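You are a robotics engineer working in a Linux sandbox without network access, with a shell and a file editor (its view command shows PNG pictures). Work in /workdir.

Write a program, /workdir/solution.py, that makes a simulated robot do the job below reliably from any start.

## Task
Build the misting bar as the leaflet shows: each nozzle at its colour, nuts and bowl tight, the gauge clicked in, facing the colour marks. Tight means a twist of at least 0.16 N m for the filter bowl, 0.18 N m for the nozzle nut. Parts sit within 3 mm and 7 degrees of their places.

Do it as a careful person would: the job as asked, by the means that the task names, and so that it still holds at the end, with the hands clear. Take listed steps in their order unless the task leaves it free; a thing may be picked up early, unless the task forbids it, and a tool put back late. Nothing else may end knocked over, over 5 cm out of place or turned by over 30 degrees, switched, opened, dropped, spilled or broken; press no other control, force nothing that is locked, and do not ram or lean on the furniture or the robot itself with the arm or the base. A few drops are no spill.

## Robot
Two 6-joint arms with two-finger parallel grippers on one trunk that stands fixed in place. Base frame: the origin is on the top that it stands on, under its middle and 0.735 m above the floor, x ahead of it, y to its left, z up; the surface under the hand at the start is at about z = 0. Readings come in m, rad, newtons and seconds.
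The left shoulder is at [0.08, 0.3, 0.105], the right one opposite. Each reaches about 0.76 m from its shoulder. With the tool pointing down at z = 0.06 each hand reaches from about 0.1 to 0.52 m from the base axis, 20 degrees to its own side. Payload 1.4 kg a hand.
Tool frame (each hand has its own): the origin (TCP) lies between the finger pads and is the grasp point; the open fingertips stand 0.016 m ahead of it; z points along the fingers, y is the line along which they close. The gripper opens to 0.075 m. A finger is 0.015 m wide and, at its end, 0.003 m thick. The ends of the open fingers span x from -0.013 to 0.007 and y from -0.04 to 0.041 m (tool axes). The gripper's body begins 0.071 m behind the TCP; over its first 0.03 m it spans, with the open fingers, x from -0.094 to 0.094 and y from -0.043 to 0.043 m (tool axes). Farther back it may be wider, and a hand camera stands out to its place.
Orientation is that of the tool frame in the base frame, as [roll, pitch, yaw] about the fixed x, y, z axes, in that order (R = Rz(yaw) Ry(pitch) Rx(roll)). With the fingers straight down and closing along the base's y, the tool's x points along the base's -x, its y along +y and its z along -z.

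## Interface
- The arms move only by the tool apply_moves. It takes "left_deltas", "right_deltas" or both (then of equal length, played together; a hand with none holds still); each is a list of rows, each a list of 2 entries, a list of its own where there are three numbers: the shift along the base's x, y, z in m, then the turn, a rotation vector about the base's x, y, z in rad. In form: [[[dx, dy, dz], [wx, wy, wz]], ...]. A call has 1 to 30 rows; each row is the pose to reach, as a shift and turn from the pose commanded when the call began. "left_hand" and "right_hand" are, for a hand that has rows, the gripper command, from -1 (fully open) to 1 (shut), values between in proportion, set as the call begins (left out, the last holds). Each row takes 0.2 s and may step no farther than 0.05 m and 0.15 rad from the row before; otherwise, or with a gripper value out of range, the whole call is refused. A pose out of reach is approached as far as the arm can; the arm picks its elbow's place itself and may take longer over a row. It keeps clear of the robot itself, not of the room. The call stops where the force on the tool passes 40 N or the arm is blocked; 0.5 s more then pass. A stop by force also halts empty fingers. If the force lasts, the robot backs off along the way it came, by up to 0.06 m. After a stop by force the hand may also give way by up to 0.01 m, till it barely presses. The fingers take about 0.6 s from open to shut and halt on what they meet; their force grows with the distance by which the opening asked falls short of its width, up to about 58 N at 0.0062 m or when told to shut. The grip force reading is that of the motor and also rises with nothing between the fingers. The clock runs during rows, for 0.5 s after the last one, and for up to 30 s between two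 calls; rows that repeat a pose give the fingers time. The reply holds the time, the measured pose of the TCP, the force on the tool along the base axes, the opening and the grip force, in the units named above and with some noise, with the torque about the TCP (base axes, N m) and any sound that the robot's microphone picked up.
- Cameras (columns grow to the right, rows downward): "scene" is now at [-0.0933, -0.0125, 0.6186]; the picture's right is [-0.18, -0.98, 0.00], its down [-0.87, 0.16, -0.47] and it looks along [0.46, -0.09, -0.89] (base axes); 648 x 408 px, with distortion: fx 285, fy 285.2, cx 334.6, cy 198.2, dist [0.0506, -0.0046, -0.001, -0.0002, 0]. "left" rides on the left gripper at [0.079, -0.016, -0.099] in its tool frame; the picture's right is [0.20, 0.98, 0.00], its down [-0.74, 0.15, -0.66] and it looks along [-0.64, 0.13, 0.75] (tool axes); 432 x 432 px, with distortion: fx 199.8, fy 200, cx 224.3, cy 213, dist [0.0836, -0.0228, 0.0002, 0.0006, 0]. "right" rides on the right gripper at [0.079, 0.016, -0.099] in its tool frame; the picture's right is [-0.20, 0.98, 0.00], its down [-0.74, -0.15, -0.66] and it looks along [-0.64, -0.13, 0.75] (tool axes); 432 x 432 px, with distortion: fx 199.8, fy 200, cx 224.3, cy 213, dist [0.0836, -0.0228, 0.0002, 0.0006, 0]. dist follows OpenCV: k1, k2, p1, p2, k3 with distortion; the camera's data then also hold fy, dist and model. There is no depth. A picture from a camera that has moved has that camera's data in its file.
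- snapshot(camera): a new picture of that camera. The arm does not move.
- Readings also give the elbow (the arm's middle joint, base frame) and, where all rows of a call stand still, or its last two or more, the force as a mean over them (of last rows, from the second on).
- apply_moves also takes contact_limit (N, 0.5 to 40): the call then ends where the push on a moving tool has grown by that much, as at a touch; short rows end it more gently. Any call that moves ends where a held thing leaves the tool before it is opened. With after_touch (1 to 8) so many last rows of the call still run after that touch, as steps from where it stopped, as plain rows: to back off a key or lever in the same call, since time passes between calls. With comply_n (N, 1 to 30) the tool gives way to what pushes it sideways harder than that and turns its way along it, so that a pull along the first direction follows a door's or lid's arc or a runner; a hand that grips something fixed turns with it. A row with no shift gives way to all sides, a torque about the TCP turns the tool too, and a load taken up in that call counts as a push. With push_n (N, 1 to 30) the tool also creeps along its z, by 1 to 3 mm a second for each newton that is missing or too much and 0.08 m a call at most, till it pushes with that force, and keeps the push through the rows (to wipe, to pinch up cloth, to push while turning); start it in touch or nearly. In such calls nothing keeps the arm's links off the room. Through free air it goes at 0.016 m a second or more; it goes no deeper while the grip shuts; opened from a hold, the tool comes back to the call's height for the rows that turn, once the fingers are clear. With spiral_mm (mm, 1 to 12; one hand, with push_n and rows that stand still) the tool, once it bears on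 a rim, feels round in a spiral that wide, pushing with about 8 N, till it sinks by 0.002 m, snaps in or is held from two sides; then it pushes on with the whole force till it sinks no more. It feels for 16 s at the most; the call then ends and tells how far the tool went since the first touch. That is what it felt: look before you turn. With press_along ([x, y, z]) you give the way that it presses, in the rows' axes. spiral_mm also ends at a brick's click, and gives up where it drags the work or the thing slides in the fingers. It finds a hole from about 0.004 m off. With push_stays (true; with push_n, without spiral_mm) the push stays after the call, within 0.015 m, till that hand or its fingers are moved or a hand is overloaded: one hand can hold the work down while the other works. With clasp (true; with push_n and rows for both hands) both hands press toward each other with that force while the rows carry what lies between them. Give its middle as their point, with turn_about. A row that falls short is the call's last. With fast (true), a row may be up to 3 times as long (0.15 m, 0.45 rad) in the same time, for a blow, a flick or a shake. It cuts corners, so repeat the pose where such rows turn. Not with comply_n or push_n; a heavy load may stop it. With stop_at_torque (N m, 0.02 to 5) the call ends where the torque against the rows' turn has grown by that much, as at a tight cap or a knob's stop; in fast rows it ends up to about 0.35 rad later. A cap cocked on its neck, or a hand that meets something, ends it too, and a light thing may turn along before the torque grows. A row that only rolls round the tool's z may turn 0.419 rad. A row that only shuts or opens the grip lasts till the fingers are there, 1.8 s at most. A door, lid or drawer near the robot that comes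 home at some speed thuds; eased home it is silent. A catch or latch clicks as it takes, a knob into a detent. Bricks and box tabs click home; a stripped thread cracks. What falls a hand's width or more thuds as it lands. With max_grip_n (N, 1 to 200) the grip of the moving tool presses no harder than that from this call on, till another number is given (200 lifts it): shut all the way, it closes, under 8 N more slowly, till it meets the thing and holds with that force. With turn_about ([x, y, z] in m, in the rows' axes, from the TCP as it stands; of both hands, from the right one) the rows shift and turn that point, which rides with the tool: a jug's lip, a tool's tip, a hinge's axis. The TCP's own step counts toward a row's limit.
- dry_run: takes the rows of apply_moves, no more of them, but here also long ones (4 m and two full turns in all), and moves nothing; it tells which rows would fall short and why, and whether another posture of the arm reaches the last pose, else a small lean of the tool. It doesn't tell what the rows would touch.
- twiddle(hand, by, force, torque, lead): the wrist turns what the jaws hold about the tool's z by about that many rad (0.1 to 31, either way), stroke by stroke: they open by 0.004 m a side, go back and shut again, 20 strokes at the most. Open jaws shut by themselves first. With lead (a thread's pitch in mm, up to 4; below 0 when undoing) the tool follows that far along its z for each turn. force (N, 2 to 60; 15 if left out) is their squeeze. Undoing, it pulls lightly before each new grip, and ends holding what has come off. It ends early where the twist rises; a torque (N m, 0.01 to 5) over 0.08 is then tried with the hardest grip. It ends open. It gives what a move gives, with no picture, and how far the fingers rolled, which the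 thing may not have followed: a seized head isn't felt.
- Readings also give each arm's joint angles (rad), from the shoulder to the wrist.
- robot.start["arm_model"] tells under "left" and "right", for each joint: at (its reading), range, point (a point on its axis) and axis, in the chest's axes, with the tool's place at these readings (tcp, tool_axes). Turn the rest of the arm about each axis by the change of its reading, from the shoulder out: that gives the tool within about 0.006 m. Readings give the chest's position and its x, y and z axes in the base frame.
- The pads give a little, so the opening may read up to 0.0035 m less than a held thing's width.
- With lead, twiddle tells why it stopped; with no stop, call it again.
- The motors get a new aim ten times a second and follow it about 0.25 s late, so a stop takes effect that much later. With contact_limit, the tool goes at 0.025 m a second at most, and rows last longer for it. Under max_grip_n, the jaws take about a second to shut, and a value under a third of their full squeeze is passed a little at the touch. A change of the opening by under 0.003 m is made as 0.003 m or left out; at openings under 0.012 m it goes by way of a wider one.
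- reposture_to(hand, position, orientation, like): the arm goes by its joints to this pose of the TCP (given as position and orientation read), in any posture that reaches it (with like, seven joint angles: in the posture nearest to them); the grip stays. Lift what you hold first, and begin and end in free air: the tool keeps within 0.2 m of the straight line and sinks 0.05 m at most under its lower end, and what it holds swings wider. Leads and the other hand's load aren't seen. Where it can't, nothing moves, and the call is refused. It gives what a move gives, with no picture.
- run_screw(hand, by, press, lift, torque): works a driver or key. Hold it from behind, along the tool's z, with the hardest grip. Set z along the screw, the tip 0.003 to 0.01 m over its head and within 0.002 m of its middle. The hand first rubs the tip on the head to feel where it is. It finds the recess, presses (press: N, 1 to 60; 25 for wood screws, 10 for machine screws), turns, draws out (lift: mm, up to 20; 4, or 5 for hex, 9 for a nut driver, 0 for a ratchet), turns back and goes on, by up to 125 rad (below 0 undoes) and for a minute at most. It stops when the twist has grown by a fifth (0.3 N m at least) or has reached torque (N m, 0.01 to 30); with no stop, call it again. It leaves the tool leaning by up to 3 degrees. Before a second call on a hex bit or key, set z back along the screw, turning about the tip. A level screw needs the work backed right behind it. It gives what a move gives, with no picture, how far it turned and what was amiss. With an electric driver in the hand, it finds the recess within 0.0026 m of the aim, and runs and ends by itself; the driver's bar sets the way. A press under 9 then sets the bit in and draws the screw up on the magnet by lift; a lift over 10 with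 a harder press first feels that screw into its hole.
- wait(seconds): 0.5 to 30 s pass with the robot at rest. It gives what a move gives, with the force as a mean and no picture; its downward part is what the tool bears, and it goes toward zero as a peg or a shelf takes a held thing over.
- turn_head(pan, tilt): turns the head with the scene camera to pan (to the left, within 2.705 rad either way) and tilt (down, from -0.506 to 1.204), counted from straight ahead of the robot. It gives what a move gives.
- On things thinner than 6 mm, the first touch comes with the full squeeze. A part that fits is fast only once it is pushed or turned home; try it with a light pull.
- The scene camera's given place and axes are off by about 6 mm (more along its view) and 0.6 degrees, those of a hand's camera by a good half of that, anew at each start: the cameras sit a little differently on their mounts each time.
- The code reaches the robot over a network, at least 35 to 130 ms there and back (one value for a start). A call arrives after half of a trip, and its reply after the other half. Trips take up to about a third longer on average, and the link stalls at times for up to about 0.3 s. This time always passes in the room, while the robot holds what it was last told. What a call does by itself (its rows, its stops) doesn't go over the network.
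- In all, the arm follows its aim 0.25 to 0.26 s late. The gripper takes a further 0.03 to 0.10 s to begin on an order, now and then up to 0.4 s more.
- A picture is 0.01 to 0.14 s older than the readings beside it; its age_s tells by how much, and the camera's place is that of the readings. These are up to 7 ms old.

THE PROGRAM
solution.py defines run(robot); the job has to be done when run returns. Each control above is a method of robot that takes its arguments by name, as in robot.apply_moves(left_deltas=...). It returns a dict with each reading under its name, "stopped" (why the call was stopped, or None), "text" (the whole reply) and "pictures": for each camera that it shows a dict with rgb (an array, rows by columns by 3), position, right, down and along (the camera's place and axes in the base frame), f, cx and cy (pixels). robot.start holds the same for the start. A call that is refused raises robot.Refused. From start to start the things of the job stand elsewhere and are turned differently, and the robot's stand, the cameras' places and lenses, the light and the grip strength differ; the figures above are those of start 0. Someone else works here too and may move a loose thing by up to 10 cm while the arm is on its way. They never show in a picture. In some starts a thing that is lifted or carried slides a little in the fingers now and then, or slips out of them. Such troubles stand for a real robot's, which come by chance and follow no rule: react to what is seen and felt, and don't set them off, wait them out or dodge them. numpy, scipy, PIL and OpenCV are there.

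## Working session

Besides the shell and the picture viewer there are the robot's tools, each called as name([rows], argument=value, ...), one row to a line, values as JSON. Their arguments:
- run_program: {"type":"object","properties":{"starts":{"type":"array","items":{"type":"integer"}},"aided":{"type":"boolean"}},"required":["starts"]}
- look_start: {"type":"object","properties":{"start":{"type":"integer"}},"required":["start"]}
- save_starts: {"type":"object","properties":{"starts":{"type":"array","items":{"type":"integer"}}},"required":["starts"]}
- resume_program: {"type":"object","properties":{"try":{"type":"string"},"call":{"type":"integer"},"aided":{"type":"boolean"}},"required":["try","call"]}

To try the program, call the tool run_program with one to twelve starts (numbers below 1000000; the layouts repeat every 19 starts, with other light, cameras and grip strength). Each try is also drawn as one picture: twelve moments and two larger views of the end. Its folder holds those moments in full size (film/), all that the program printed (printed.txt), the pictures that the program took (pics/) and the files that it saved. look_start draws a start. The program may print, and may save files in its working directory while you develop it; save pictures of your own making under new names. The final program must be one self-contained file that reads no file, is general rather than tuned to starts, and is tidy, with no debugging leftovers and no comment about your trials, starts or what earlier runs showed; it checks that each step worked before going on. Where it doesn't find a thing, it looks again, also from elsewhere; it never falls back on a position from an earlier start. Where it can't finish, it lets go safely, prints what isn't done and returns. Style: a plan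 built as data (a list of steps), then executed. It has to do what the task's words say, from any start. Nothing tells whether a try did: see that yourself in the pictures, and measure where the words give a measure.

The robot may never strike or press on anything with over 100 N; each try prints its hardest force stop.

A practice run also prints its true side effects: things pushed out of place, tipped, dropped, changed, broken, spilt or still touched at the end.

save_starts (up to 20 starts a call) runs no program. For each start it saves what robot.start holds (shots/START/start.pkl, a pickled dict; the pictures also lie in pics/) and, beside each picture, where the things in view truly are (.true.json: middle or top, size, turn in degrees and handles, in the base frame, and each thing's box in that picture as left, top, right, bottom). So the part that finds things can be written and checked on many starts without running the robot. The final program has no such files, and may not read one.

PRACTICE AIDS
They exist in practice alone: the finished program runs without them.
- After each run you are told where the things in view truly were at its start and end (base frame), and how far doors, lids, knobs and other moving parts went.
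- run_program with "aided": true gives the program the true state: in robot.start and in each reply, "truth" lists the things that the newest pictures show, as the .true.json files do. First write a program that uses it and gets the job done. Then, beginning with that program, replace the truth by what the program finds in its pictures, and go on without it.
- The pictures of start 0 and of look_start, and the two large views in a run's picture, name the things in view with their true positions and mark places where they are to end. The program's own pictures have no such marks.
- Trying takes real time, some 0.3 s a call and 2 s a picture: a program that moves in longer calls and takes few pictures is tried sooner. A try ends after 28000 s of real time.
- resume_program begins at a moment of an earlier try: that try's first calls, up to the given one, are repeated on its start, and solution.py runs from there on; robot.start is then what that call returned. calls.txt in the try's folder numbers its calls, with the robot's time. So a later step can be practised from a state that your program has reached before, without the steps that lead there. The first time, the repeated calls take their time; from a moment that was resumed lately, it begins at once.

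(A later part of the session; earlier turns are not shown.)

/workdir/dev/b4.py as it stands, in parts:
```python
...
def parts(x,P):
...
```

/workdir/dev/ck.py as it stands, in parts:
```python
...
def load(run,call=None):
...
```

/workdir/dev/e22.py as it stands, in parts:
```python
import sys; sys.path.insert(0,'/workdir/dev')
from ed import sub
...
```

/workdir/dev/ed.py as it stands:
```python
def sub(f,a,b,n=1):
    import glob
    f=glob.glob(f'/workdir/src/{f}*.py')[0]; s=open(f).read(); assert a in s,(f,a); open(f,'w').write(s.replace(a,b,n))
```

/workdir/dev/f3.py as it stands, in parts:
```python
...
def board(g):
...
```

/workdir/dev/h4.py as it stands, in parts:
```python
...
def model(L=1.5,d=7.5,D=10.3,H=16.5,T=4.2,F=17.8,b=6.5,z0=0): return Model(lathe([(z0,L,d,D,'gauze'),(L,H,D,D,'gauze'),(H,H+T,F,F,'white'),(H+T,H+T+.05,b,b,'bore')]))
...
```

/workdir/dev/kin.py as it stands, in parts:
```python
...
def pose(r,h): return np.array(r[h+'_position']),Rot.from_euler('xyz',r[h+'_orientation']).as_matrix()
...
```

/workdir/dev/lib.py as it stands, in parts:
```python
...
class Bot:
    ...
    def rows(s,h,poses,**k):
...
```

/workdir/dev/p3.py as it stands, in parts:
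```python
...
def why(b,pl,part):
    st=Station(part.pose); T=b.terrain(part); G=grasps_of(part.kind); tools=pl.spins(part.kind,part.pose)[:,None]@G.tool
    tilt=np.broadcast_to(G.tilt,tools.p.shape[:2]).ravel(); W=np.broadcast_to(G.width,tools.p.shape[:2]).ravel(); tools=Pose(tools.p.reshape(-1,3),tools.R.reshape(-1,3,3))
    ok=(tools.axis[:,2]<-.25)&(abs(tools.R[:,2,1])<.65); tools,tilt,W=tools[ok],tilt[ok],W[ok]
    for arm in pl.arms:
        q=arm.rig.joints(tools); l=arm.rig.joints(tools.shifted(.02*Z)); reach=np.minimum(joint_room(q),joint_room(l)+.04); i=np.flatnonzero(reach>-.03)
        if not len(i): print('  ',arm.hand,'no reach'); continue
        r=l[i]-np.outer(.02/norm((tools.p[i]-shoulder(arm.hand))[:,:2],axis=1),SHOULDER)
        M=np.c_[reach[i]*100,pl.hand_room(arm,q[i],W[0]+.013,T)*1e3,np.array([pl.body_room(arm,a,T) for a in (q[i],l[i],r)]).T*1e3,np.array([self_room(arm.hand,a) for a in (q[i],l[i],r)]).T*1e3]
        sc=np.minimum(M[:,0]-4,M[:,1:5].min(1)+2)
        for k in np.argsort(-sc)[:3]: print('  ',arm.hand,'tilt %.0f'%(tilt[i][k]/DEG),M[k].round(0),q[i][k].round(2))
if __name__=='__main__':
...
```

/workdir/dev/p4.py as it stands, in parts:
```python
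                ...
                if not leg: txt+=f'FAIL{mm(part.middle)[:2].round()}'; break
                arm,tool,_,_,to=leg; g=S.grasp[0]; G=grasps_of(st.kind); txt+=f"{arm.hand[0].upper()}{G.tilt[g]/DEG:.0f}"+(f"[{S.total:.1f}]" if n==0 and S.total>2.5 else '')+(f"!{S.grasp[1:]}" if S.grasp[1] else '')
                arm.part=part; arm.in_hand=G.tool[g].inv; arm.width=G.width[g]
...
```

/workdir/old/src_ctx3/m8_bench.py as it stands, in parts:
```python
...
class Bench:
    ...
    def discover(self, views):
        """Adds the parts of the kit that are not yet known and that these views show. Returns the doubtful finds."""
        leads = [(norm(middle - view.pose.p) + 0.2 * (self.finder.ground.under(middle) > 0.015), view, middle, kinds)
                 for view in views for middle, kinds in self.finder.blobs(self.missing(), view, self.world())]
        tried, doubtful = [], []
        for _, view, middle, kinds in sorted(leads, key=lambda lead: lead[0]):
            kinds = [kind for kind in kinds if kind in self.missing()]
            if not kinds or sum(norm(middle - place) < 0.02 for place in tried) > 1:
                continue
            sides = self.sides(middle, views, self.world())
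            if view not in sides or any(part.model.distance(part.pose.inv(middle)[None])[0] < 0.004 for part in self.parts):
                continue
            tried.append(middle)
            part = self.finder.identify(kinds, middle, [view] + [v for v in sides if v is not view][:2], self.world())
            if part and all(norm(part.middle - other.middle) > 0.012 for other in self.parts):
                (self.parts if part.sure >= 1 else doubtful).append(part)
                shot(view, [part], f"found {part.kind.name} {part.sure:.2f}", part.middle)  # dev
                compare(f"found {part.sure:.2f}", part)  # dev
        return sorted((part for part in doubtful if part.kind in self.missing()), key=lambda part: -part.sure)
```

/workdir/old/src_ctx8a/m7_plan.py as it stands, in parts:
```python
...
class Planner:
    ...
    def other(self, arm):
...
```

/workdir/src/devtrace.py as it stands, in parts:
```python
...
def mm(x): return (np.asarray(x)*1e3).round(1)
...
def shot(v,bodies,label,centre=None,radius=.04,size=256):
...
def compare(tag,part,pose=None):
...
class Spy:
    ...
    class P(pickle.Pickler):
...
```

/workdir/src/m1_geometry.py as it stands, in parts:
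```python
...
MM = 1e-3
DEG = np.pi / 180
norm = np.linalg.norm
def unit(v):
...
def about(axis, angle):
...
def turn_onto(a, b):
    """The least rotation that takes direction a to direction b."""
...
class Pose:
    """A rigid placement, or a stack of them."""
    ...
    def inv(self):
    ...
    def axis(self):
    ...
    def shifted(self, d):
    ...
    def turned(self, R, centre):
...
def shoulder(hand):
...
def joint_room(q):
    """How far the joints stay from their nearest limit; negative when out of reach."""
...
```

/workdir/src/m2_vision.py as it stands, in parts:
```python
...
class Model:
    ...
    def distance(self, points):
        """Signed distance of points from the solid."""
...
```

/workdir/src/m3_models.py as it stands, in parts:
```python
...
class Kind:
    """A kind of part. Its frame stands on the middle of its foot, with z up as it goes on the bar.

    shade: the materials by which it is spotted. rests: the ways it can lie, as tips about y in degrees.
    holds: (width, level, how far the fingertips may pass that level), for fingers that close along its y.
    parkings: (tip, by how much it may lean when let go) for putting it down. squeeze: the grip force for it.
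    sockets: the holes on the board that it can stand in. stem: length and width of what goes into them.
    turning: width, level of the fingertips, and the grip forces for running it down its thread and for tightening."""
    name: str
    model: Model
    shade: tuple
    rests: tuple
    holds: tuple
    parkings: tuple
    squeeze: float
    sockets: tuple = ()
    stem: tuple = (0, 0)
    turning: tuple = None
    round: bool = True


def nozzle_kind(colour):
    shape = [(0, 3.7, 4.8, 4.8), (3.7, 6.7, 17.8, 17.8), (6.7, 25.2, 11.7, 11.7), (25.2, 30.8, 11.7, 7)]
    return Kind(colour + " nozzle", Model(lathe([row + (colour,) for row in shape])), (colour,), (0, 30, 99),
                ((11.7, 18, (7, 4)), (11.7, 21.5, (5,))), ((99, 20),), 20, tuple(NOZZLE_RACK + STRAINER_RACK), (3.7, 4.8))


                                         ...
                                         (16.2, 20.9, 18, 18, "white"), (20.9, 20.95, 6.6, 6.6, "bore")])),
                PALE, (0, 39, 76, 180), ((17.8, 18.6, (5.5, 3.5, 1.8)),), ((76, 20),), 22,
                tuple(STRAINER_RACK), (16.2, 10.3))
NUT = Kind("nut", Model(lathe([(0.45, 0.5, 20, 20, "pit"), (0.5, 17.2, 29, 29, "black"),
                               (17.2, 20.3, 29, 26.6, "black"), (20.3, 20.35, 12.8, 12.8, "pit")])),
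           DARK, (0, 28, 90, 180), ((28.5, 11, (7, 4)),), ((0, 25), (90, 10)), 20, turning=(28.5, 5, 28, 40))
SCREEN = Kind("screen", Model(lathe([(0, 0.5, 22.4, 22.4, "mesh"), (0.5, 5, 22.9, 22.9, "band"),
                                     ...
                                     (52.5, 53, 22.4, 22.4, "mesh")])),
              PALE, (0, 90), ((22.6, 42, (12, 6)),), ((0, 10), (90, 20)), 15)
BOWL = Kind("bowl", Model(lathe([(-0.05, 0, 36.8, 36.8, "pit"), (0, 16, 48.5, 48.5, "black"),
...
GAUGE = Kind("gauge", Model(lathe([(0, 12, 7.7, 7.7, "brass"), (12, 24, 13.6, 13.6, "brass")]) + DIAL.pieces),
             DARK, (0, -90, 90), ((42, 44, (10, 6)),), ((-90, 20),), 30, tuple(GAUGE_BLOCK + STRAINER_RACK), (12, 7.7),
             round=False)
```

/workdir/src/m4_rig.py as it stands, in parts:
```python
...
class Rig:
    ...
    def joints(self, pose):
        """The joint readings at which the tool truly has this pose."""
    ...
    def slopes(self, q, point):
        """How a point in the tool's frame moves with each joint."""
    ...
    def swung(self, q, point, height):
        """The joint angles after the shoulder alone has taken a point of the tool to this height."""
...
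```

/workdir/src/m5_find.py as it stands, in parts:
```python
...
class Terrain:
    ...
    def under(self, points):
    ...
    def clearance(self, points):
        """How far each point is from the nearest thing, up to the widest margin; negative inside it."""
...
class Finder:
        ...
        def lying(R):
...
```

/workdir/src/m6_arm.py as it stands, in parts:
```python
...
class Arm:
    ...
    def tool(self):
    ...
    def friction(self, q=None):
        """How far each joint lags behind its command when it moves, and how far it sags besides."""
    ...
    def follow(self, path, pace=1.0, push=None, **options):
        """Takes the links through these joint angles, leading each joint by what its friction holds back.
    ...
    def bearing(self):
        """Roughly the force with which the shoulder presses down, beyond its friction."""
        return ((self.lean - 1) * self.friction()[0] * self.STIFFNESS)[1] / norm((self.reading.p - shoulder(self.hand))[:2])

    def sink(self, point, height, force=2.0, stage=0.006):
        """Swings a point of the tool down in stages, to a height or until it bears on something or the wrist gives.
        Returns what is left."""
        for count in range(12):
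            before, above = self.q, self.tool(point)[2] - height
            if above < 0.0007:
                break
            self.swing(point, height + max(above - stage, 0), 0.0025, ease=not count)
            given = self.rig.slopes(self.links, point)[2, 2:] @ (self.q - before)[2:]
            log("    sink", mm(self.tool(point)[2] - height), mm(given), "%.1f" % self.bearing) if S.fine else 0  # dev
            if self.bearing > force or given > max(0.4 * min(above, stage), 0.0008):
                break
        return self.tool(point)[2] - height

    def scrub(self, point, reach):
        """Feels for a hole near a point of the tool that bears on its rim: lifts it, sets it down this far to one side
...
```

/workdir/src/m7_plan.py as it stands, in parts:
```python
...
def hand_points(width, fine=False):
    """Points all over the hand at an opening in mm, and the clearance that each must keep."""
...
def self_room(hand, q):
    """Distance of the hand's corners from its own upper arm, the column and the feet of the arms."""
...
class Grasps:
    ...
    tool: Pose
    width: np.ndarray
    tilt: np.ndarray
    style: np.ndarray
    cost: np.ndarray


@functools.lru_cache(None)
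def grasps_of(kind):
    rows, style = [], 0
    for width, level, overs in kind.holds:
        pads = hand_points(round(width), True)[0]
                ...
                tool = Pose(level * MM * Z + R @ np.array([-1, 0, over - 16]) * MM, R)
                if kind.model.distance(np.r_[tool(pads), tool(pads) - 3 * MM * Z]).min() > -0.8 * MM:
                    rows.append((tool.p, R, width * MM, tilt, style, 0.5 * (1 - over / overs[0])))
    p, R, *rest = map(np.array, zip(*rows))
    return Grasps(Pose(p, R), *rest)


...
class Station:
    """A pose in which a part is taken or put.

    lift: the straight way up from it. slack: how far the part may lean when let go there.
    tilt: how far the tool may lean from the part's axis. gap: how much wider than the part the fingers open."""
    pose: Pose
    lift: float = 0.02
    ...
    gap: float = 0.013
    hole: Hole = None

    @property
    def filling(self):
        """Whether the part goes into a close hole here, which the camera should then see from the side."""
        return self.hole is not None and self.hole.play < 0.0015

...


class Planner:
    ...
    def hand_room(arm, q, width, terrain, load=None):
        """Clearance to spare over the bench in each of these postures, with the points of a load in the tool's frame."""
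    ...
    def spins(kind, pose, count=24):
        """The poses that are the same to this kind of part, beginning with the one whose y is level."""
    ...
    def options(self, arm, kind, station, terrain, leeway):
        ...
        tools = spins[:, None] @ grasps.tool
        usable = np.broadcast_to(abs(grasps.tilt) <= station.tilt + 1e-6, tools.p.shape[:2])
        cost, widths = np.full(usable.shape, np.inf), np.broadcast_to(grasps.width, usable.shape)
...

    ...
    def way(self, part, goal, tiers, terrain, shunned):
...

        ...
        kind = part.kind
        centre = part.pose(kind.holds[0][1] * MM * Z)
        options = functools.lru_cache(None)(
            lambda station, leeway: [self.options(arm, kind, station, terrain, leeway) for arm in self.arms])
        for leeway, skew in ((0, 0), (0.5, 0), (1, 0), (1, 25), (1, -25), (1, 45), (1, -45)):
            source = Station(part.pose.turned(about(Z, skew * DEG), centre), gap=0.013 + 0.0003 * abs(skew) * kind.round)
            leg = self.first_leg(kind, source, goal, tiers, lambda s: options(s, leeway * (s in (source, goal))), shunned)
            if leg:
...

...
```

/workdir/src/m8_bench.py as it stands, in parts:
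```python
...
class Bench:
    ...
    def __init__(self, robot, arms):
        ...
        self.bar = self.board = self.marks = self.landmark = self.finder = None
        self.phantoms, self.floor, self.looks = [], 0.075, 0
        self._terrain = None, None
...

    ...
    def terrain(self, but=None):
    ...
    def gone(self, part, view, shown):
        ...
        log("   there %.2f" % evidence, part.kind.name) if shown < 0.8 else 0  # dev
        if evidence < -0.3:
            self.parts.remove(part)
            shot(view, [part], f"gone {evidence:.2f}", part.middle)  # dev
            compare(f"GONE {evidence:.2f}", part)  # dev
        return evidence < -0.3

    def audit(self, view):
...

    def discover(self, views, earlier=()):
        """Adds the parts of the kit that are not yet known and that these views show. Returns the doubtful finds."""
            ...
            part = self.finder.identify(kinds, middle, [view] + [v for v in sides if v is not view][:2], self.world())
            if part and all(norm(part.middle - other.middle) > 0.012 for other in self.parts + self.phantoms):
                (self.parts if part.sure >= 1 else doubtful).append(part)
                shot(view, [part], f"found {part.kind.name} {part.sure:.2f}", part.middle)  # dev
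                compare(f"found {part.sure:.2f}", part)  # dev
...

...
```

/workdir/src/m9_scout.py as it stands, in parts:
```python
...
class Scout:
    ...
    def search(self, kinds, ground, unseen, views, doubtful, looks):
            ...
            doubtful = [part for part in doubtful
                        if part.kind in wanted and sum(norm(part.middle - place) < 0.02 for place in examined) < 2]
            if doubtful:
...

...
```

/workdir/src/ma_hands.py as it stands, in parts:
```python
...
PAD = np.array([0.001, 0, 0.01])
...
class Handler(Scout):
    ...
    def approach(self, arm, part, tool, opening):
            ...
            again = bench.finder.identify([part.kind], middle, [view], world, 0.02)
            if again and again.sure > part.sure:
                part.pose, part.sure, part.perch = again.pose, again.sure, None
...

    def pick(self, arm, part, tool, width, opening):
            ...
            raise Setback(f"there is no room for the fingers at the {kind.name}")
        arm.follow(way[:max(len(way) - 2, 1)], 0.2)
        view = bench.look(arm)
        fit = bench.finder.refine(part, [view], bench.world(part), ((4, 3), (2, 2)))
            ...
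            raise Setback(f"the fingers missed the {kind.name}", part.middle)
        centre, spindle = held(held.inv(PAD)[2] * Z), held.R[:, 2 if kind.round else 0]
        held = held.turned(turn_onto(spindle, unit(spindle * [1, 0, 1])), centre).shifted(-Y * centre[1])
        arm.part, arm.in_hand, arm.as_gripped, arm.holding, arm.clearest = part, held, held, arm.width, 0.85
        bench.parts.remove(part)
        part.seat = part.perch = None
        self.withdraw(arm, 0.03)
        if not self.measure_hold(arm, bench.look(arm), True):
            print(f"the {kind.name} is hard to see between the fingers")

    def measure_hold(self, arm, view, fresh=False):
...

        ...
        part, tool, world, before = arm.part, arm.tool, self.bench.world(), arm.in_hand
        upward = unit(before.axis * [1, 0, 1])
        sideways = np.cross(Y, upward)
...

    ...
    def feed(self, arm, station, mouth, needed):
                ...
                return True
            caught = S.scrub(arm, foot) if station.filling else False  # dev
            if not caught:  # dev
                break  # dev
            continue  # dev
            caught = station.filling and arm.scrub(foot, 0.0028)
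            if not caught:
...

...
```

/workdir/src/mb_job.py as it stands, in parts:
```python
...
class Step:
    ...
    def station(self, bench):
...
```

```bash
cd /workdir; grep -n "blocked" runs/017_start52/log.txt | head; grep -n -B12 -m1 "blocked" runs/017_start52/log.txt | cut -c1-260
```

```text
155:[157 329s c79] !!! the right arm was stopped: blocked
143-[147 311s c75] last 0.63 green nozzle [ 205.3 -415.6   15.8] tip 99 | err [ 2.3 -0.6 -0.2] tilt 99 yaw -130.0 true [ 203. -415.   16.]
144-[148 314s c75]    trim [ 4.1 -4.9] [3, 5] [-0.1  0.1] [-0.1  0.1]
145-[149 316s c75]     sink 6.4 -0.5 1.4
146-[150 317s c75]     sink 4.3 1.9 7.4
147-[150 317s c75] pick at [ 2.1 -2.   4.3] [ 1.5  0.7 -0.1]
148-[151 318s c75] gripped 0.0166 0.0117
149-[153 322s c75] !!! the fingers missed the green nozzle
150-[153 322s c75] ===== green nozzle on its strainer
151-[153 322s c79] --- leg right tilt -70 style 2 (0.5, 0) total 15.3 [-0.92 -0.53  2.63  0.7   1.21 -0.68] (array([220.2,   7.2,  18.8]), False)
152-[155 327s c79] cal right 0.83 143 [1.1] 16 0 
153-[155 327s c79] recheck 1.70 green nozzle [ 204.4 -417.1   15.7] tip 99 | err [ 2.4 -0.1 -0.3] tilt 99 yaw -135.0 true [ 202. -417.   16.]
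154-[156 329s c79]   <apply_moves>  right hand out of reach, approached as far as the arm can: row 4 (row 4: the arm would meet the robot's body; short by 0.004 m and 0.052 rad)
155:[157 329s c79] !!! the right arm was stopped: blocked
```

```bash
cd /workdir; cp -r src old/src_ctx10a; cat > /tmp/e1.py <<'EOF'
import sys; sys.path.insert(0,'/workdir/dev')
from ed import sub
# 1
sub('ma','if again and again.sure > part.sure:','if again and again.sure > part.sure + 0.05:')
# spiral A/B out
sub('ma','''            caught = S.scrub(arm, foot) if station.filling else False  # dev
            if not caught:  # dev
                break  # dev
            continue  # dev
''','')
# 2: doubtful finds that agree
sub('m8','self.phantoms, self.floor, self.looks = [], 0.075, 0','self.hunches, self.floor, self.looks = [], 0.075, 0')
sub('m8','''            if part and all(norm(part.middle - other.middle) > 0.012 for other in self.parts + self.phantoms):
                (self.parts if part.sure >= 1 else doubtful).append(part)
''','''            if part and all(norm(part.middle - other.middle) > 0.012 for other in self.parts):
                (self.parts if part.sure >= 1 or self.borne_out(part) else doubtful).append(part)
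''')
sub('m8','''    def discover(self, views, earlier=()):''','''    def borne_out(self, part):
        """Whether two earlier doubtful finds agree with this one."""
        alike = [other for other in self.hunches if other.kind is part.kind and norm(other.middle - part.middle) < 0.004
                 and abs(other.pose.axis @ part.pose.axis) > 0.97]
        enough = len(alike) > 1 and part.sure > 0.8
        self.hunches = [other for other in self.hunches if other not in alike] if enough else self.hunches + [part]
        return enough

    def discover(self, views, earlier=()):''')
sub('m9','for place in examined) < 2]','for place in examined) < 3]')
# 7
sub('m8','''        if evidence < -0.3:
            self.parts.remove(part)
            shot(view, [part], f"gone {evidence:.2f}", part.middle)  # dev
            compare(f"GONE {evidence:.2f}", part)  # dev
        return evidence < -0.3
''','''        if evidence < (-0.6 if part.seat else -0.3):
            self.parts.remove(part)
            shot(view, [part], f"gone {evidence:.2f}", part.middle)  # dev
            compare(f"GONE {evidence:.2f}", part)  # dev
        return part not in self.parts
''')
# 5
sub('m6','''        return ((self.lean - 1) * self.friction()[0] * self.STIFFNESS)[1] / norm((self.reading.p - shoulder(self.hand))[:2])''',
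'''        lever = max(norm((self.reading.p - shoulder(self.hand))[:2]), 0.25)
        return ((self.lean - 1) * self.friction()[0] * self.STIFFNESS)[1] / lever''')
sub('m6','''            if self.bearing > force or given > max(0.4 * min(above, stage), 0.0008):
                break
''','''            if self.bearing > force or given > max(0.4 * min(above, stage), 0.0008) or count > 1 and not self.aim_known:
                break
''')
# 4, 6
sub('m3','''    sockets: the holes on the board''','''    ends: how far the fingertips may pass its axis when they take it by its ends, if they can.
    sockets: the holes on the board''')
sub('m3','''    squeeze: float
    sockets''','''    squeeze: float
    ends: tuple = ()
    sockets''')
sub('m3','''((11.7, 18, (7, 4)), (11.7, 21.5, (5,))), ((99, 20),), 20, tuple(NOZZLE_RACK + STRAINER_RACK), (3.7, 4.8))''',
'''((11.7, 18, (7, 4)), (11.7, 21.5, (5, 3.5))), ((99, 20),), 20, (2.8,),
                tuple(NOZZLE_RACK + STRAINER_RACK), (3.7, 4.8))''')
sub('m3','((76, 20),), 22,\n','((76, 20),), 22, (2.8,),\n')
sub('m3','((0, 25), (90, 10)), 20, turning','((0, 25), (90, 10)), 20, (8,), turning')
sub('m3','((0, 10), (90, 20)), 15)','((0, 10), (90, 20)), 15, (7,))')
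sub('m3','((-90, 20),), 30, tuple(GAUGE_BLOCK + STRAINER_RACK), (12, 7.7),\n             round=False)','((-90, 20),), 30, (), tuple(GAUGE_BLOCK + STRAINER_RACK),\n             (12, 7.7), round=False)')
sub('m7','''                if kind.model.distance(np.r_[tool(pads), tool(pads) - 3 * MM * Z]).min() > -0.8 * MM:
                    rows.append((tool.p, R, width * MM, tilt, style, 0.5 * (1 - over / overs[0])))
''','''                slip = (3 + 3 * abs(np.sin(tilt))) * MM
                if kind.model.distance(np.r_[tool(pads), tool(pads) - slip * Z]).min() > -0.8 * MM:
                    rows.append((tool.p, R, width * MM, tilt, style, 0.5 * (1 - over / overs[0])))
    length = kind.model.points[:, 2].max()
    for over, R in itertools.product(kind.ends, about(X, np.array([90, -90]) * DEG)):
        style += 1
        rows.append((length / 2 * Z + R @ np.array([-1, 0, over - 16]) * MM, R, length, 90 * DEG, style, 1.0))
''')
sub('m7','''    style: np.ndarray
    cost: np.ndarray
''','''    style: np.ndarray
    cost: np.ndarray

    @property
    def by_ends(self):
        return abs(self.tool.R[:, 2, 1]) > 0.9
''')
sub('m7','''    tilt: how far the tool may lean from the part's axis. gap: how much wider than the part the fingers open."""''',
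'''    tilt: how far the tool may lean from the part's axis. gap: how much wider than the part the fingers open.
    askew: whether the part is not quite in this pose until the fingers close on it."""''')
sub('m7','''    hole: Hole = None

    @property
    def filling''','''    hole: Hole = None
    askew: bool = False

    @property
    def filling''')
sub('m7','''usable = np.broadcast_to(abs(grasps.tilt) <= station.tilt + 1e-6, tools.p.shape[:2])''',
'''usable = np.broadcast_to((abs(grasps.tilt) <= station.tilt + 1e-6) & ~(grasps.by_ends & station.askew), tools.p.shape[:2])''')
# 3
sub('m7','''        centre = part.pose(kind.holds[0][1] * MM * Z)
''','''        centre, pivot = part.pose(kind.holds[0][1] * MM * Z), Z if kind.round else part.pose.R[:, 0]
''')
sub('m7','''            source = Station(part.pose.turned(about(Z, skew * DEG), centre), gap=0.013 + 0.0003 * abs(skew) * kind.round)
''','''            source = Station(part.pose.turned(about(pivot, skew * DEG), centre),
                             gap=0.013 + 0.0003 * abs(skew) * kind.round, askew=bool(skew))
''')
sub('ma','''        centre, spindle = held(held.inv(PAD)[2] * Z), held.R[:, 2 if kind.round else 0]
        held = held.turned(turn_onto(spindle, unit(spindle * [1, 0, 1])), centre).shifted(-Y * centre[1])
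''','''        centre, spindle = held(held.inv(PAD)[2] * Z), held.R[:, 2 if kind.round else 0]
        if kind.ends and abs(spindle[1]) > 0.85:
            centre, squared = held(width / 2 * Z), unit(spindle * Y)
        else:
            squared = unit(spindle * [1, 0, 1])
        held = held.turned(turn_onto(spindle, squared), centre).shifted(-Y * centre[1])
''')
sub('ma','upward = unit(before.axis * [1, 0, 1])','upward = unit(before.axis * [1, 0, 1] - 0.001 * Z)')
sub('ma','''        arm.follow(way[:max(len(way) - 2, 1)], 0.2)
''','''        slope = arm.rig.slopes(way[-1], PAD)[:, 1]
        hover = np.clip(0.004 * abs(slope[2]) / norm(slope[:2]), 0.004, 0.01)
        arm.follow(np.vstack([way[:-3], arm.rig.swung(way[-1], PAD, tool(PAD)[2] + hover)]), 0.2)
''')
EOF
python /tmp/e1.py; sed -n '/^class Model/,/def distance/p' src/m2_vision.py | head -50; cat > /tmp/t.py <<'EOF'
import sys; sys.path.insert(0,'/workdir/src')
from mb_job import *
for k in (NOZZLES['red'],STRAINER,NUT,SCREEN,BOWL,GAUGE):
    G=grasps_of(k); print(k.name,k.model.points[:,2].min(),k.model.points[:,2].max())
    for s in np.unique(G.style):
        t=np.round(G.tilt[G.style==s]/DEG).astype(int); runs=np.split(t,np.flatnonzero(np.diff(t)>5)+1); print('  ',s,G.width[G.style==s][0],[(r[0],r[-1]) for r in runs])
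EOF
python /tmp/t.py | sed 's/np.int64//g'
```

```text
class Model:
    """A union of convex pieces that can be ray cast, outlined and measured against."""

    def __init__(self, pieces):
        self.pieces = pieces
        self.rounds = [p[1:6] for p in pieces if p[0] == "round"]
        hulls = [p for p in pieces if p[0] == "hull"]
        self.material = np.array([MATERIAL[p[-1]] for p in pieces if p[0] == "round"]
                                 + [MATERIAL[p[-1]] for p in hulls])
        self.frames = [frame_on(r[1]) for r in self.rounds]
        ring = about(Z, np.arange(16) * np.pi / 8)[:, :, 0]
        self.corners = [np.r_[c + r0 * ring @ F.T, c + a * h + r1 * ring @ F.T]
                        for (c, a, h, r0, r1), F in zip(self.rounds, self.frames)]
        self.planes, self.lines = [], []
        for _, points, _ in hulls:
            shape = ConvexHull(points)
            for i, neighbours in enumerate(shape.neighbors):
                for j in neighbours[neighbours > i]:
                    if shape.equations[i, :3] @ shape.equations[j, :3] < 0.999:
                        a, b = np.intersect1d(shape.simplices[i], shape.simplices[j])
                        self.lines.append((len(self.corners), points[a], points[b]))
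            self.planes.append(np.unique(shape.equations.round(9), axis=0))
            self.corners.append(points)
        self.mid = np.array([(P.min(0) + P.max(0)) / 2 for P in self.corners])
        self.span = 1.03 * np.array([norm(P - m, axis=1).max() for P, m in zip(self.corners, self.mid)])
        self.points = np.concatenate(self.corners)
        self.radius = norm(self.points, axis=1).max()
        self.centre = (self.points.min(0) + self.points.max(0)) / 2
        self.girth = norm(self.points - self.centre, axis=1).max()

    def pieces_at(self, pose):
        return [("round", pose(p[1]), pose.R @ p[2], *p[3:]) if p[0] == "round" else ("hull", pose(p[1]), p[2])
                for p in self.pieces]

    def _hit_round(self, k, origin, rays):
        c, a, h, r0, r1 = self.rounds[k]
        w, slope = origin - c, (r1 - r0) / h
        wz, dz = w @ a, rays @ a
        r = r0 + slope * wz
        A, B = 1 - dz * dz * (1 + slope * slope), rays @ w - wz * dz - r * slope * dz
        t = (-B - np.sqrt(B * B - A * (w @ w - wz * wz - r * r))) / A
        z = wz + t * dz
        t[~((z >= 0) & (z <= h))] = np.inf
        normal = unit(w + t[:, None] * rays - z[:, None] * a) - slope * a
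        if not 0 <= wz <= h:
            z_cap, r_cap, sign = (0, r0, -1) if wz < 0 else (h, r1, 1)
            t_cap = (z_cap - wz) / dz
            on_cap = ((w + t_cap[:, None] * rays - z_cap * a) ** 2).sum(1) < r_cap**2
            t[on_cap], normal[on_cap] = t_cap[on_cap], sign * a
        return t, normal
red nozzle 0.0 0.0308
   1 0.0117 [((-15), (15)), ((85), (95))]
   2 0.0117 [((-45), (50)), ((80), (95))]
   3 0.0117 [((-85), (-85)), ((-65), (125))]
   4 0.0117 [((-90), (-85)), ((-70), (125))]
   5 0.0308 [((90), (90))]
   6 0.0308 [((90), (90))]
strainer 0.0 0.02095
   1 0.0178 [((-175), (180))]
   2 0.0178 [((-175), (180))]
   3 0.0178 [((-175), (180))]
   4 0.02095 [((90), (90))]
   5 0.02095 [((90), (90))]
nut 0.00045000000000000004 0.020350000000000004
   1 0.0285 [((-175), (180))]
   2 0.0285 [((-175), (180))]
   3 0.020350000000000004 [((90), (90))]
   4 0.020350000000000004 [((90), (90))]
screen 0.0 0.053
   1 0.022600000000000002 [((-175), (180))]
   2 0.022600000000000002 [((-175), (180))]
   3 0.053 [((90), (90))]
   4 0.053 [((90), (90))]
bowl -5e-05 0.060000000000000005
   1 0.0485 [((-175), (180))]
   2 0.042 [((-50), (125))]
gauge 0.0 0.065
   1 0.042 [((-175), (180))]
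   2 0.042 [((-175), (180))]
   3 0.042 [((-175), (180))]
   4 0.042 [((-175), (180))]
```

```bash
cd /workdir; python - <<'EOF'
import glob,collections
d={}
for r in sorted(glob.glob('runs/*/ckpt')):
    n=r.split('/')[1]; s=int(n.split('start')[1].split('_')[0])
    if len(glob.glob(r+'/*.pkl'))>1 and int(n[:3])>=12: d[s%19]=n
print(sorted(d)); L=[d[k] for k in sorted(d)]; open('/tmp/L1','w').write(','.join(L[::2])); open('/tmp/L2','w').write(','.join(L[1::2])); print(L)
EOF
sed -i 's/txt+=f"{arm.hand\[0\].upper()}{G.tilt\[g\]\/DEG:.0f}"/txt+=f"{arm.hand[0].upper()}{G.tilt[g]\/DEG:.0f}"+"e"*bool(G.by_ends[g])/' dev/p4.py dev/p1.py; cat dev/ck.py | head -20
(python dev/p4.py $(cat /tmp/L1) > /tmp/o1 2>&1 &) ; python dev/p4.py $(cat /tmp/L2) > /tmp/o2 2>&1; sleep 20; cat /tmp/o1 /tmp/o2 | sort -n | cut -c1-420
```

```text
[0, 1, 2, 3, 4, 5, 6, 7, 8, 9, 10, 11, 12, 13, 14, 15, 16, 17, 18]
['017_start38', '017_start39', '017_start40', '016_start22', '013_start4', '017_start43', '012_start6', '013_start7', '016_start8', '017_start47', '017_start48', '013_start11', '017_start50', '017_start51', '017_start52', '017_start53', '017_start54', '017_start55', '016_start18']
# load a checkpoint offline
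import os; os.environ['OMP_NUM_THREADS']='1'
import sys,glob,time,types; sys.path.insert(0,'/workdir/src')
from mb_job import *
def load(run,call=None):
    F=sorted(glob.glob(f'/workdir/runs/{run}/ckpt/*.pkl')); f=F[-1] if call is None else [x for x in F if int(x[-8:-4])<=call][-1]
    S.robot=None; j=restore(f); j.arms[0].other,j.arms[1].other=j.arms[::-1]; j.bench.fixtures[0].pose=Pose(np.mean([a.rig.base for a in j.arms],0)*[.7,.7,0]); return j
0 bow:L95[4.9]>l>L55>s>L15/L205 str:L-5[3.2]>h>R25 yel:R90e[8.6]>l>L-70>h>R25 31s
1 red:R100[6.5]>l>L-70>h>R20 nut:R45[2.8]>s>R10/R205 gau:L-85[6.2]>l>L-55>h>R20 31s
2 bow:L-55[4.4]>s>L10/L205 str:? gre:R120[7.1]>l>L-70>h>R15 gau:L-90[5.8]!(1, 25)>l>L-55>h>R20 21s
3 bow:L70[4.4]>s>L15/L205 red:FAIL[ 139. -314.] blu:FAIL[ 144. -265.] gau:L-95[7.0]!(1, 0)>l>L-55>h>L10 25s
4 bow:L70[4.4]>s>L15/L205 gau:L-55[4.2]!(0.5, 0)>h>L10 11s
5 bow:L-60[3.9]>s>L15/L195 gau:L-60[5.1]!(1, -25)>h>L15 13s
6 scr:? bow:L70[4.4]>s>L10/L205 gau:L90[6.5]>l>L-60>h>L5 13s
7 gau:L-85[5.9]!(1, 25)>l>L-55>h>R20 13s
8 bow:L70[4.5]>s>L15/L205 str:L-15!(0.5, 0) str:L-20[4.6]>h>R25 str:? gau:L100[7.3]>l>L-60>h>L15 20s
9 str:? gre:R60[4.1]>h>R15 gau:L-85[6.3]>l>L-55>h>R15 14s
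10 bow:L-55[3.8]>s>L20/L130 red:R-70[4.2]>h>R15 yel:R100[6.4]>l>L-70>h>R15 gau:L-80[6.5]>l>L-55>h>R20 21s
11 bow:L-60[3.6]>s>L15/L205 gau:L-60[4.3]>h>R20 11s
12 bow:L65[3.7]>s>L15/L205 gau:L-60[4.1]!(1, 25)>h>L15 12s
13 red:L-70[3.9]>h>L10 gau:? 8s
14 bow:L-60[5.5]>s>L15/L150 str:L-15[3.7]!(0.5, 0)>h>R25 gre:R-90[7.2]>l>L-70>h>R25 blu:R-90[7.2]!(0.5, 0)>l>L-70>h>R25 gau:L100[7.2]!(1, -25)>l>L-55>h>R30 32s
15 scr:L85[5.1]>l>L50 bow:L70[4.1]>s>L15/L205 str:L-5[3.8]>h>L25 gau:L-55[4.2]!(1, -25)>h>L15 18s
17 scr:R-65[4.0]>s>L20 bow:L-60[4.5]>s>L20/L145 str:L-5[3.1]>h>R15 nut:FAIL[ 104. -275.]/R205 gau:L-55[4.2]!(1, -25)>h>R20 20s
```

```bash
cd /workdir; cat /tmp/o1 /tmp/o2 | sort -n | tail -3 | cut -c1-300; grep -n "found" runs/017_start55/log.txt | cut -c1-200 | grep nut; grep -n "found" runs/016_start22/log.txt | cut -c1-200 | grep nozzle; cat > /tmp/t.py <<'EOF'
import sys; sys.path.insert(0,'/workdir/dev')
from ck import *
from p3 import why
F=sorted(glob.glob('/workdir/runs/016_start22/ckpt/*.pkl')); j=load('016_start22',int(F[0][-8:-4])); b,pl=j.bench,j.planner
for p in b.parts: p.model=p.kind.model
print([mm(a.rig.base) for a in j.arms])
for p in b.parts:
    if 'nozzle' in p.kind.name and p.tip>1: print(p.kind.name,mm(p.middle),p.pose.axis.round(2)); why(b,pl,p)
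EOF
python /tmp/t.py
```

```text
15 scr:L85[5.1]>l>L50 bow:L70[4.1]>s>L15/L205 str:L-5[3.8]>h>L25 gau:L-55[4.2]!(1, -25)>h>L15 18s
16 bow:L-50[3.5]>s>L15/L155 str:L-5[2.9]>h>R15 nut:R35>s>R5/R205 gau:L-85[6.7]>l>L-55>h>R20 16s
17 scr:R-65[4.0]>s>L20 bow:L-60[4.5]>s>L20/L145 str:L-5[3.1]>h>R15 nut:FAIL[ 104. -275.]/R205 gau:L-55[4.2]!(1, -25)>h>R20 20s
34:[58 130s c30] found 1.00 nut [  82.6 -269.    13.8] tip 92 | err [-258.4   88.    -6.2] tilt 0 yaw 119.0 true [ 341. -357.   20.]
44:[58 130s c35] found 1.82 nut [ 490.  -461.3   19.4] tip 0 | err [ 0.  -0.3 -0.6] tilt 0 yaw -114.0 true [ 490. -461.   20.]
45:[58 130s c37] found 1.82 nut [ 350.1 -483.3   19.8] tip 0 | err [ 1.1 -0.3 -0.2] tilt 0 yaw -154.0 true [ 349. -483.   20.]
49:[58 130s c40] found 1.82 nut [ 486.2 -353.9   18.1] tip 0 | err [ 1.2 -0.9 -1.9] tilt 0 yaw -52.0 true [ 485. -353.   20.]
40:[60 120s c26] found 1.63 yellow nozzle [ 267.2 -238.5   25.1] tip 1 | err [ 0.2 -0.5  0.1] tilt 0 yaw -80.0 true [ 267. -238.   25.]
42:[60 120s c27] found 1.67 blue nozzle [ 155.3 -266.    16.7] tip 98 | err [ 0.3 -1.   0.7] tilt 99 yaw 76.0 true [ 155. -265.   16.]
45:[60 120s c29] found 1.24 green nozzle [ 223.8 -383.5   24.7] tip 0 | err [-0.2 -0.5 -0.3] tilt 0 yaw -84.0 true [ 224. -383.   25.]
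47:[60 120s c29] found 1.35 red nozzle [ 150.  -315.5   17.3] tip 97 | err [-2.  -0.5  1.3] tilt 99 yaw -83.0 true [ 152. -315.   16.]
330:[369 677s c78] found 1.77 red nozzle [ 152.2 -316.7   16.4] tip 98 | err [ 0.2 -1.7 -0.6] tilt 99 yaw -83.0 true [ 152. -315.   17.]
335:[371 682s c82] found 1.78 red nozzle [ 152.2 -316.9   16.4] tip 98 | err [ 0.2 -1.9 -0.6] tilt 99 yaw -83.0 true [ 152. -315.   17.]
340:[373 687s c86] found 1.75 red nozzle [ 152.3 -316.2   16.7] tip 98 | err [ 0.3 -1.2 -0.3] tilt 99 yaw -83.0 true [ 152. -315.   17.]
345:[375 692s c90] found 1.72 red nozzle [ 151.9 -316.2   16.6] tip 98 | err [-0.1 -1.2 -0.4] tilt 99 yaw -83.0 true [ 152. -315.   17.]
350:[377 696s c93] found 1.72 red nozzle [ 151.9 -316.1   16.5] tip 98 | err [-0.1 -1.1 -0.5] tilt 99 yaw -83.0 true [ 152. -315.   17.]
355:[379 701s c97] found 1.73 red nozzle [ 152.  -316.5   16.6] tip 98 | err [-0.  -1.5 -0.4] tilt 99 yaw -83.0 true [ 152. -315.   17.]
360:[381 706s c101] found 1.65 red nozzle [ 152.5 -316.5   16.4] tip 98 | err [ 0.5 -1.5 -0.6] tilt 99 yaw -83.0 true [ 152. -315.   17.]
365:[383 710s c104] found 1.70 red nozzle [ 152.  -316.4   16.5] tip 98 | err [-0.  -1.4 -0.5] tilt 99 yaw -83.0 true [ 152. -315.   17.]
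370:[385 716s c109] found 1.69 red nozzle [ 151.9 -316.5   16.5] tip 98 | err [-0.1 -1.5 -0.5] tilt 99 yaw -83.0 true [ 152. -315.   17.]
[array([-23.7,   2.8,  -1.6]), array([-14.2,   4.1,   0. ])]
blue nozzle [ 143.6 -264.9   16.7] [-0.97  0.2  -0.14]
   left tilt -90 [ 67.  -5. -23. -28. -30.  32.  35.  37.] [1.3  0.83 1.13 0.66 1.44 0.98]
   left tilt -85 [ 77.  -5. -26. -31. -33.  27.  33.  35.] [1.33 0.78 1.23 0.57 1.53 1.01]
   left tilt -85 [ 76.  -6. -26. -31. -33.  25.  34.  35.] [1.33 0.79 1.23 0.57 1.53 1.01]
   right tilt -90 [28. -5. -6. -4. -4.  2.  4.  4.] [ 0.71 -0.15  2.48  1.2   1.98  1.11]
   right tilt -85 [ 28.  -5. -11.  -8.  -8.  -3.  -0.  -0.] [ 0.79 -0.19  2.5   1.2   2.03  1.17]
   right tilt -85 [ 29.  -6. -11.  -9.  -9.  -3.  -1.  -1.] [ 0.79 -0.19  2.51  1.19  2.03  1.17]
red nozzle [ 138.6 -314.5   17.3] [-0.99 -0.09 -0.12]
   left tilt 90 [107. -35. -69. -66. -69. -12.  -5.  10.] [ 1.43  0.75  1.52 -0.18  1.57 -0.23]
   left tilt -85 [ 30.  -8. -70. -70. -64.  29.  29.  35.] [1.4  1.01 0.8  0.79 1.71 1.33]
   left tilt 120 [  3.  -5. -66. -69. -70.   1.  21.  36.] [ 1.36  1.11  0.61  1.    1.09 -1.87]
   right tilt -90 [ 29.  -4. -28. -22. -22. -20. -14. -14.] [-0.72 -0.23  2.53  1.19  1.13 -0.84]
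   right tilt -90 [ 35.  -4. -31. -33. -33. -23. -25. -25.] [ 0.6  -0.45  2.65  1.13  2.08  0.66]
   right tilt 90 [ 37.  -3. -29. -34. -34. -21. -26. -26.] [-0.93 -0.41  2.62  1.11  1.33  0.59]
```

look_start(start=22)

```text
clock: 0.0
left_position: [0.3985, 0.2932, 0.113]
left_orientation: [-3.128, -0.007, -3.133]
left_wrist_force: [-1.2, -1.4, 0.6]
left_moment: [0.0, -0.04, 0.03]
left_width: 0.075
left_finger_force: 0.1
left_joint angles: [0.01, 0.438, 0.0, 1.337, 1.374, 1.557, 0.019]
left_elbow: [0.1922, 0.299, 0.3441]
right_position: [0.3989, -0.294, 0.1217]
right_orientation: [3.128, -0.017, 3.133]
right_wrist_force: [-0.5, -0.5, 0.4]
right_moment: [0.03, -0.01, 0.0]
right_width: 0.075
right_finger_force: 0.0
right_joint angles: [0.009, 0.452, 0.0, 1.285, 1.421, 1.557, 0.017]
right_elbow: [0.1949, -0.299, 0.3419]
chest position: [0.0001, -0.0, 0.105]
chest axes: [[1.0, 0.0, 0.0], [0.0, 1.0, 0.0], [0.0, 0.0, 1.0]]
head pan, tilt: [0.15, 0.923]
pictures: runs/018_start22/pics/000_scene.png, runs/018_start22/pics/000_right.png, runs/018_start22/pics/000_left.png
```

View /workdir/runs/018_start22/pics/000_scene.png

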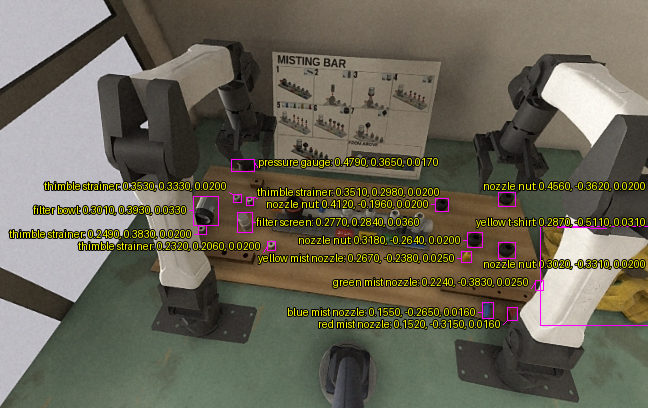

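```bash
cd /workdir; cat > /tmp/e2.py <<'EOF'
import sys; sys.path.insert(0,'/workdir/dev')
from ed import sub
sub('m7','''    length = kind.model.points[:, 2].max()
    for over, R in itertools.product(kind.ends, about(X, np.array([90, -90]) * DEG)):
        style += 1
''','''    length, lying = kind.model.points[:, 2].max(), about(Y, kind.parkings[-1][0] * DEG)
    for over, R in itertools.product(kind.ends, lying.T @ about(Z, np.array([90, -90]) * DEG) @ DOWN):
        style += 1
''')
sub('m3','(11.7, 21.5, (5, 3.5))), ((99, 20),), 20, (2.8,),','(11.7, 21.5, (5, 3.5)), (17.8, 3, (6,))), ((99, 20),), 20, (4.5,),')
sub('m3','((76, 20),), 22, (2.8,),','((76, 20),), 22, (4.5,),')
sub('m8','''            if part and all(norm(part.middle - other.middle) > 0.012 for other in self.parts):
''','''            if part and self.vacant(part.middle):
''')
sub('m8','''    def borne_out(self, part):''','''    def vacant(self, point):
        """Whether neither a known part nor the robot's stand is at this point."""
        stand = self.fixtures[0]
        return (all(norm(point - part.middle) > 0.012 for part in self.parts)
                and stand.model.distance(stand.pose.inv(point)[None])[0] > 0.008)

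    def borne_out(self, part):''')
EOF
python /tmp/e2.py; sed -i 's/tilt=np.broadcast_to(G.tilt,tools.p.shape\[:2\]).ravel();/tilt=np.broadcast_to(G.tilt,tools.p.shape[:2]).ravel(); sty=np.broadcast_to(G.style,tools.p.shape[:2]).ravel();/; s/tools,tilt,W=tools\[ok\],tilt\[ok\],W\[ok\]/tools,tilt,W,sty=tools[ok],tilt[ok],W[ok],sty[ok]/; s/pl.hand_room(arm,q\[i\],W\[0\]+.013,T)\*1e3/np.choose(np.unique(W[i],return_inverse=True)[1],[pl.hand_room(arm,q[i],w+.013,T) for w in np.unique(W[i])])*1e3/; s/for k in np.argsort(-sc)\[:3\]: print(/for k in [np.flatnonzero(sty[i]==s)[sc[sty[i]==s].argmax()] for s in np.unique(sty[i]) if sc[sty[i]==s].max()>max(sc.max()-12,-45)]: print(sty[i][k],/; s/pl.spins(part.kind,part.pose)/pl.spins(part.kind,part.pose,72)/' dev/p3.py; python /tmp/t.py
```

```text
[array([-23.7,   2.8,  -1.6]), array([-14.2,   4.1,   0. ])]
blue nozzle [ 143.6 -264.9   16.7] [-0.97  0.2  -0.14]
4    left tilt -90 [ 97.  -7. -16. -22. -24.  22.  36.  38.] [1.27 0.73 1.42 0.33 1.34 0.99]
5    left tilt -100 [ 20. -13.  -5. -10. -12.  52.  55.  57.] [1.22 1.06 0.72 0.95 1.26 0.89]
3    right tilt -85 [22. -8. -8. -2. -2.  0.  6.  6.] [0.85 0.02 2.43 1.26 2.07 1.3 ]
4    right tilt -90 [25. -6. -3. -0. -0.  5.  8.  8.] [ 0.75 -0.05  2.44  1.23  2.01  1.18]
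5    right tilt -90 [44. -1.  0.  1.  1.  8.  9.  9.] [ 0.19 -0.58  2.61  0.99  1.62  0.46]
red nozzle [ 138.6 -314.5   17.3] [-0.99 -0.09 -0.12]
5    left tilt -115 [ 10. -15. -34. -30. -23.  58.  59.  62.] [1.2  1.18 0.62 0.79 1.06 1.13]
4    right tilt -90 [ 23.  -6. -13. -11. -11.  -5.  -3.  -3.] [-0.81 -0.03  2.47  1.25  1.07 -1.01]
5    right tilt -125 [29. -6. -6. -4. -4.  2.  4.  4.] [0.06 0.14 2.32 1.2  1.72 0.15]
```

```bash
cd /workdir; cat > /tmp/t2.py <<'EOF'
import sys; sys.path.insert(0,'/workdir/dev')
from ck import *
F=sorted(glob.glob('/workdir/runs/016_start22/ckpt/*.pkl')); j=load('016_start22',int(F[0][-8:-4])); b,pl=j.bench,j.planner
for p in b.parts: p.model=p.kind.model
arm=j.arms[1]
for p in b.parts:
    if 'nozzle' in p.kind.name and p.tip>1:
        print(p.kind.name,mm(p.middle),mm(b.board.pose.inv(p.middle)), mm(p.pose(p.model.points)[:,2].min()))
        T=b.terrain(p); G=grasps_of(p.kind); tools=pl.spins(p.kind,p.pose,72)[:,None]@G.tool; sh=tools.p.shape[:2]
        tilt,sty,W=(np.broadcast_to(v,sh).ravel() for v in (G.tilt,G.style,G.width)); tools=Pose(tools.p.reshape(-1,3),tools.R.reshape(-1,3,3))
        i=np.flatnonzero((tools.axis[:,2]<-.25)&(abs(tools.R[:,2,1])<.65)); q=arm.rig.joints(tools[i]); k=joint_room(q)>.04; i,q=i[k],q[k]
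        sr=self_room(arm.hand,q)
        for s in np.unique(sty[i]):
            m=np.flatnonzero((sty[i]==s)); 
            w=W[i[m[0]]]; hr=pl.hand_room(arm,q[m],w+.013,T); sc=np.minimum(hr+.003,sr[m]); k=m[sc.argmax()]
            pts,mg=hand_points(round((w+.013)/MM)); P=arm.rig.tool(q[k])(pts); c=T.clearance(P)-mg; n=c.argmin()
            print('  ',s,'tilt %.0f'%(tilt[i[k]]/DEG),'hand',mm(hr[sc.argmax()]),'self',mm(sr[k]),'pt',mm(pts[n]),'at',mm(P[n]),'clear',mm(c[n]+mg[n]),'under',mm(T.under(P[n])),'axis',tools.axis[i[k]].round(2))
EOF
python /tmp/t2.py; sed -n '/^class Terrain/,/def settled/p' src/m5_find.py
```

```text
blue nozzle [ 143.6 -264.9   16.7] [-170.7 -308.    16.7] 9.1
   1 tilt 95 hand -8.4 self -24.5 pt [ -4.4 -15.1  16. ] at [ 138.8 -256.4    0.9] clear -8.1 under 9.0 axis [-0.11 -0.63 -0.77]
   2 tilt 95 hand -6.1 self -22.9 pt [ -4.4 -15.1  16. ] at [ 139.1 -254.5    3.2] clear -5.8 under 9.0 axis [-0.11 -0.63 -0.77]
   3 tilt -85 hand -6.4 self -2.8 pt [ 6.4 15.1 16. ] at [ 136.6 -253.     2.9] clear -6.1 under 9.0 axis [ 0.11 -0.53 -0.84]
   4 tilt -90 hand -3.8 self -1.3 pt [ 6.4 15.1 16. ] at [ 136.2 -251.     5.5] clear -3.5 under 9.0 axis [ 0.04 -0.44 -0.9 ]
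   5 tilt -85 hand -0.5 self 4.1 pt [ 96. -36. -76.] at [  38.6 -280.2   80.5] clear 5.5 under 75.0 axis [ 0.22 -0.05 -0.97]
   6 tilt 90 hand -5.3 self -18.2 pt [-49.  -46.8 -52. ] at [  87.8 -316.2   71.1] clear 2.0 under 0.0 axis [ 0.02  0.17 -0.99]
   7 tilt 90 hand -6.8 self -7.6 pt [-11.4 -25.8   9. ] at [ 171.6 -258.9   15.7] clear -5.9 under 9.0 axis [-0.07 -0.25 -0.97]
red nozzle [ 138.6 -314.5   17.3] [-176.  -357.5   17.3] 9.5
   1 tilt 90 hand -32.5 self -28.8 pt [-43.2 -24.7 -23. ] at [  86.3 -300.4   47.1] clear -27.9 under 75.0 axis [ 0.1   0.18 -0.98]
   2 tilt 90 hand -29.5 self -31.2 pt [-43.2 -24.7 -23. ] at [  86. -301.   50.] clear -25.0 under 75.0 axis [ 0.1   0.18 -0.98]
   3 tilt -85 hand -7.2 self -11.5 pt [  6.4 -15.1  16. ] at [ 130.1 -323.3    2.1] clear -6.9 under 0.0 axis [ 0.12  0.65 -0.75]
   4 tilt -90 hand -5.7 self -5.2 pt [  6.4 -15.1  16. ] at [ 129.6 -324.6    3.6] clear -5.4 under 0.0 axis [ 0.03  0.65 -0.76]
   5 tilt -110 hand -4.5 self 1.1 pt [-4.4 18.1 16. ] at [ 154.3 -299.8    4.8] clear -4.2 under 9.0 axis [-0.2  -0.42 -0.89]
   6 tilt 90 hand -10.5 self -10.1 pt [-96.  -22.5 -70. ] at [ 134.7 -435.2   61.5] clear 1.5 under 0.0 axis [-0.07  0.33 -0.94]
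   7 tilt 90 hand -15.4 self -17.4 pt [-96. -45. -70.] at [ 184.7 -188.2   18.2] clear -3.4 under 21.6 axis [-0.   -0.64 -0.77]
class Terrain:
    """Height map of some bodies, for resting parts on them and for keeping the hands clear of them."""

    CELL, CORNER, SHAPE = 2 * MM, np.array([-0.25, -0.95]), (520, 950)
    MARGINS = np.array([0, 2, 4, 8, 12, 18, 24, 32]) * MM

    def __init__(self, bodies, walls=(), floor=0.0):
        self.walls = walls
        self.height = np.full(self.SHAPE, floor, np.float32)
        for body in bodies:
            cells, tops = self._patch(body)
            self.height[cells] = np.maximum(self.height[cells], tops)
        self.core = cv2.erode(self.height, np.ones((3, 3), np.uint8))
        self._grown = None

    def _cell(self, points):
        return np.clip(np.rint((points[..., :2] - self.CORNER) / self.CELL).astype(int), 0, np.array(self.SHAPE) - 1)

    def _patch(self, body):
        points = body.pose(body.model.points)
        known = body.footprint
        if known is None or known[0].shape != points.shape or abs(known[0] - points).max() > 0.5 * MM:
            low, high = self._cell(points.min(0)), self._cell(points.max(0)) + 1
            grid = np.stack(np.meshgrid(*map(np.arange, low, high), indexing="ij"), -1)
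            ground = np.c_[grid.reshape(-1, 2) * self.CELL + self.CORNER, np.zeros(grid.size // 2)]
            sky = points.mean(0) + 100 * Z
            rays = unit(ground - sky)
            depth = body.model.cast(body.pose.inv(sky), rays @ body.pose.R)[0]
            tops = np.maximum(sky[2] + np.minimum(depth, 200) * rays[:, 2], 0).reshape(grid.shape[:2])
            body.footprint = points, tuple(map(slice, low, high)), tops
        return body.footprint[1:]

    def under(self, points):
        cell = self._cell(points)
        return self.core[cell[..., 0], cell[..., 1]]

    def settled(self, model, pose):
```

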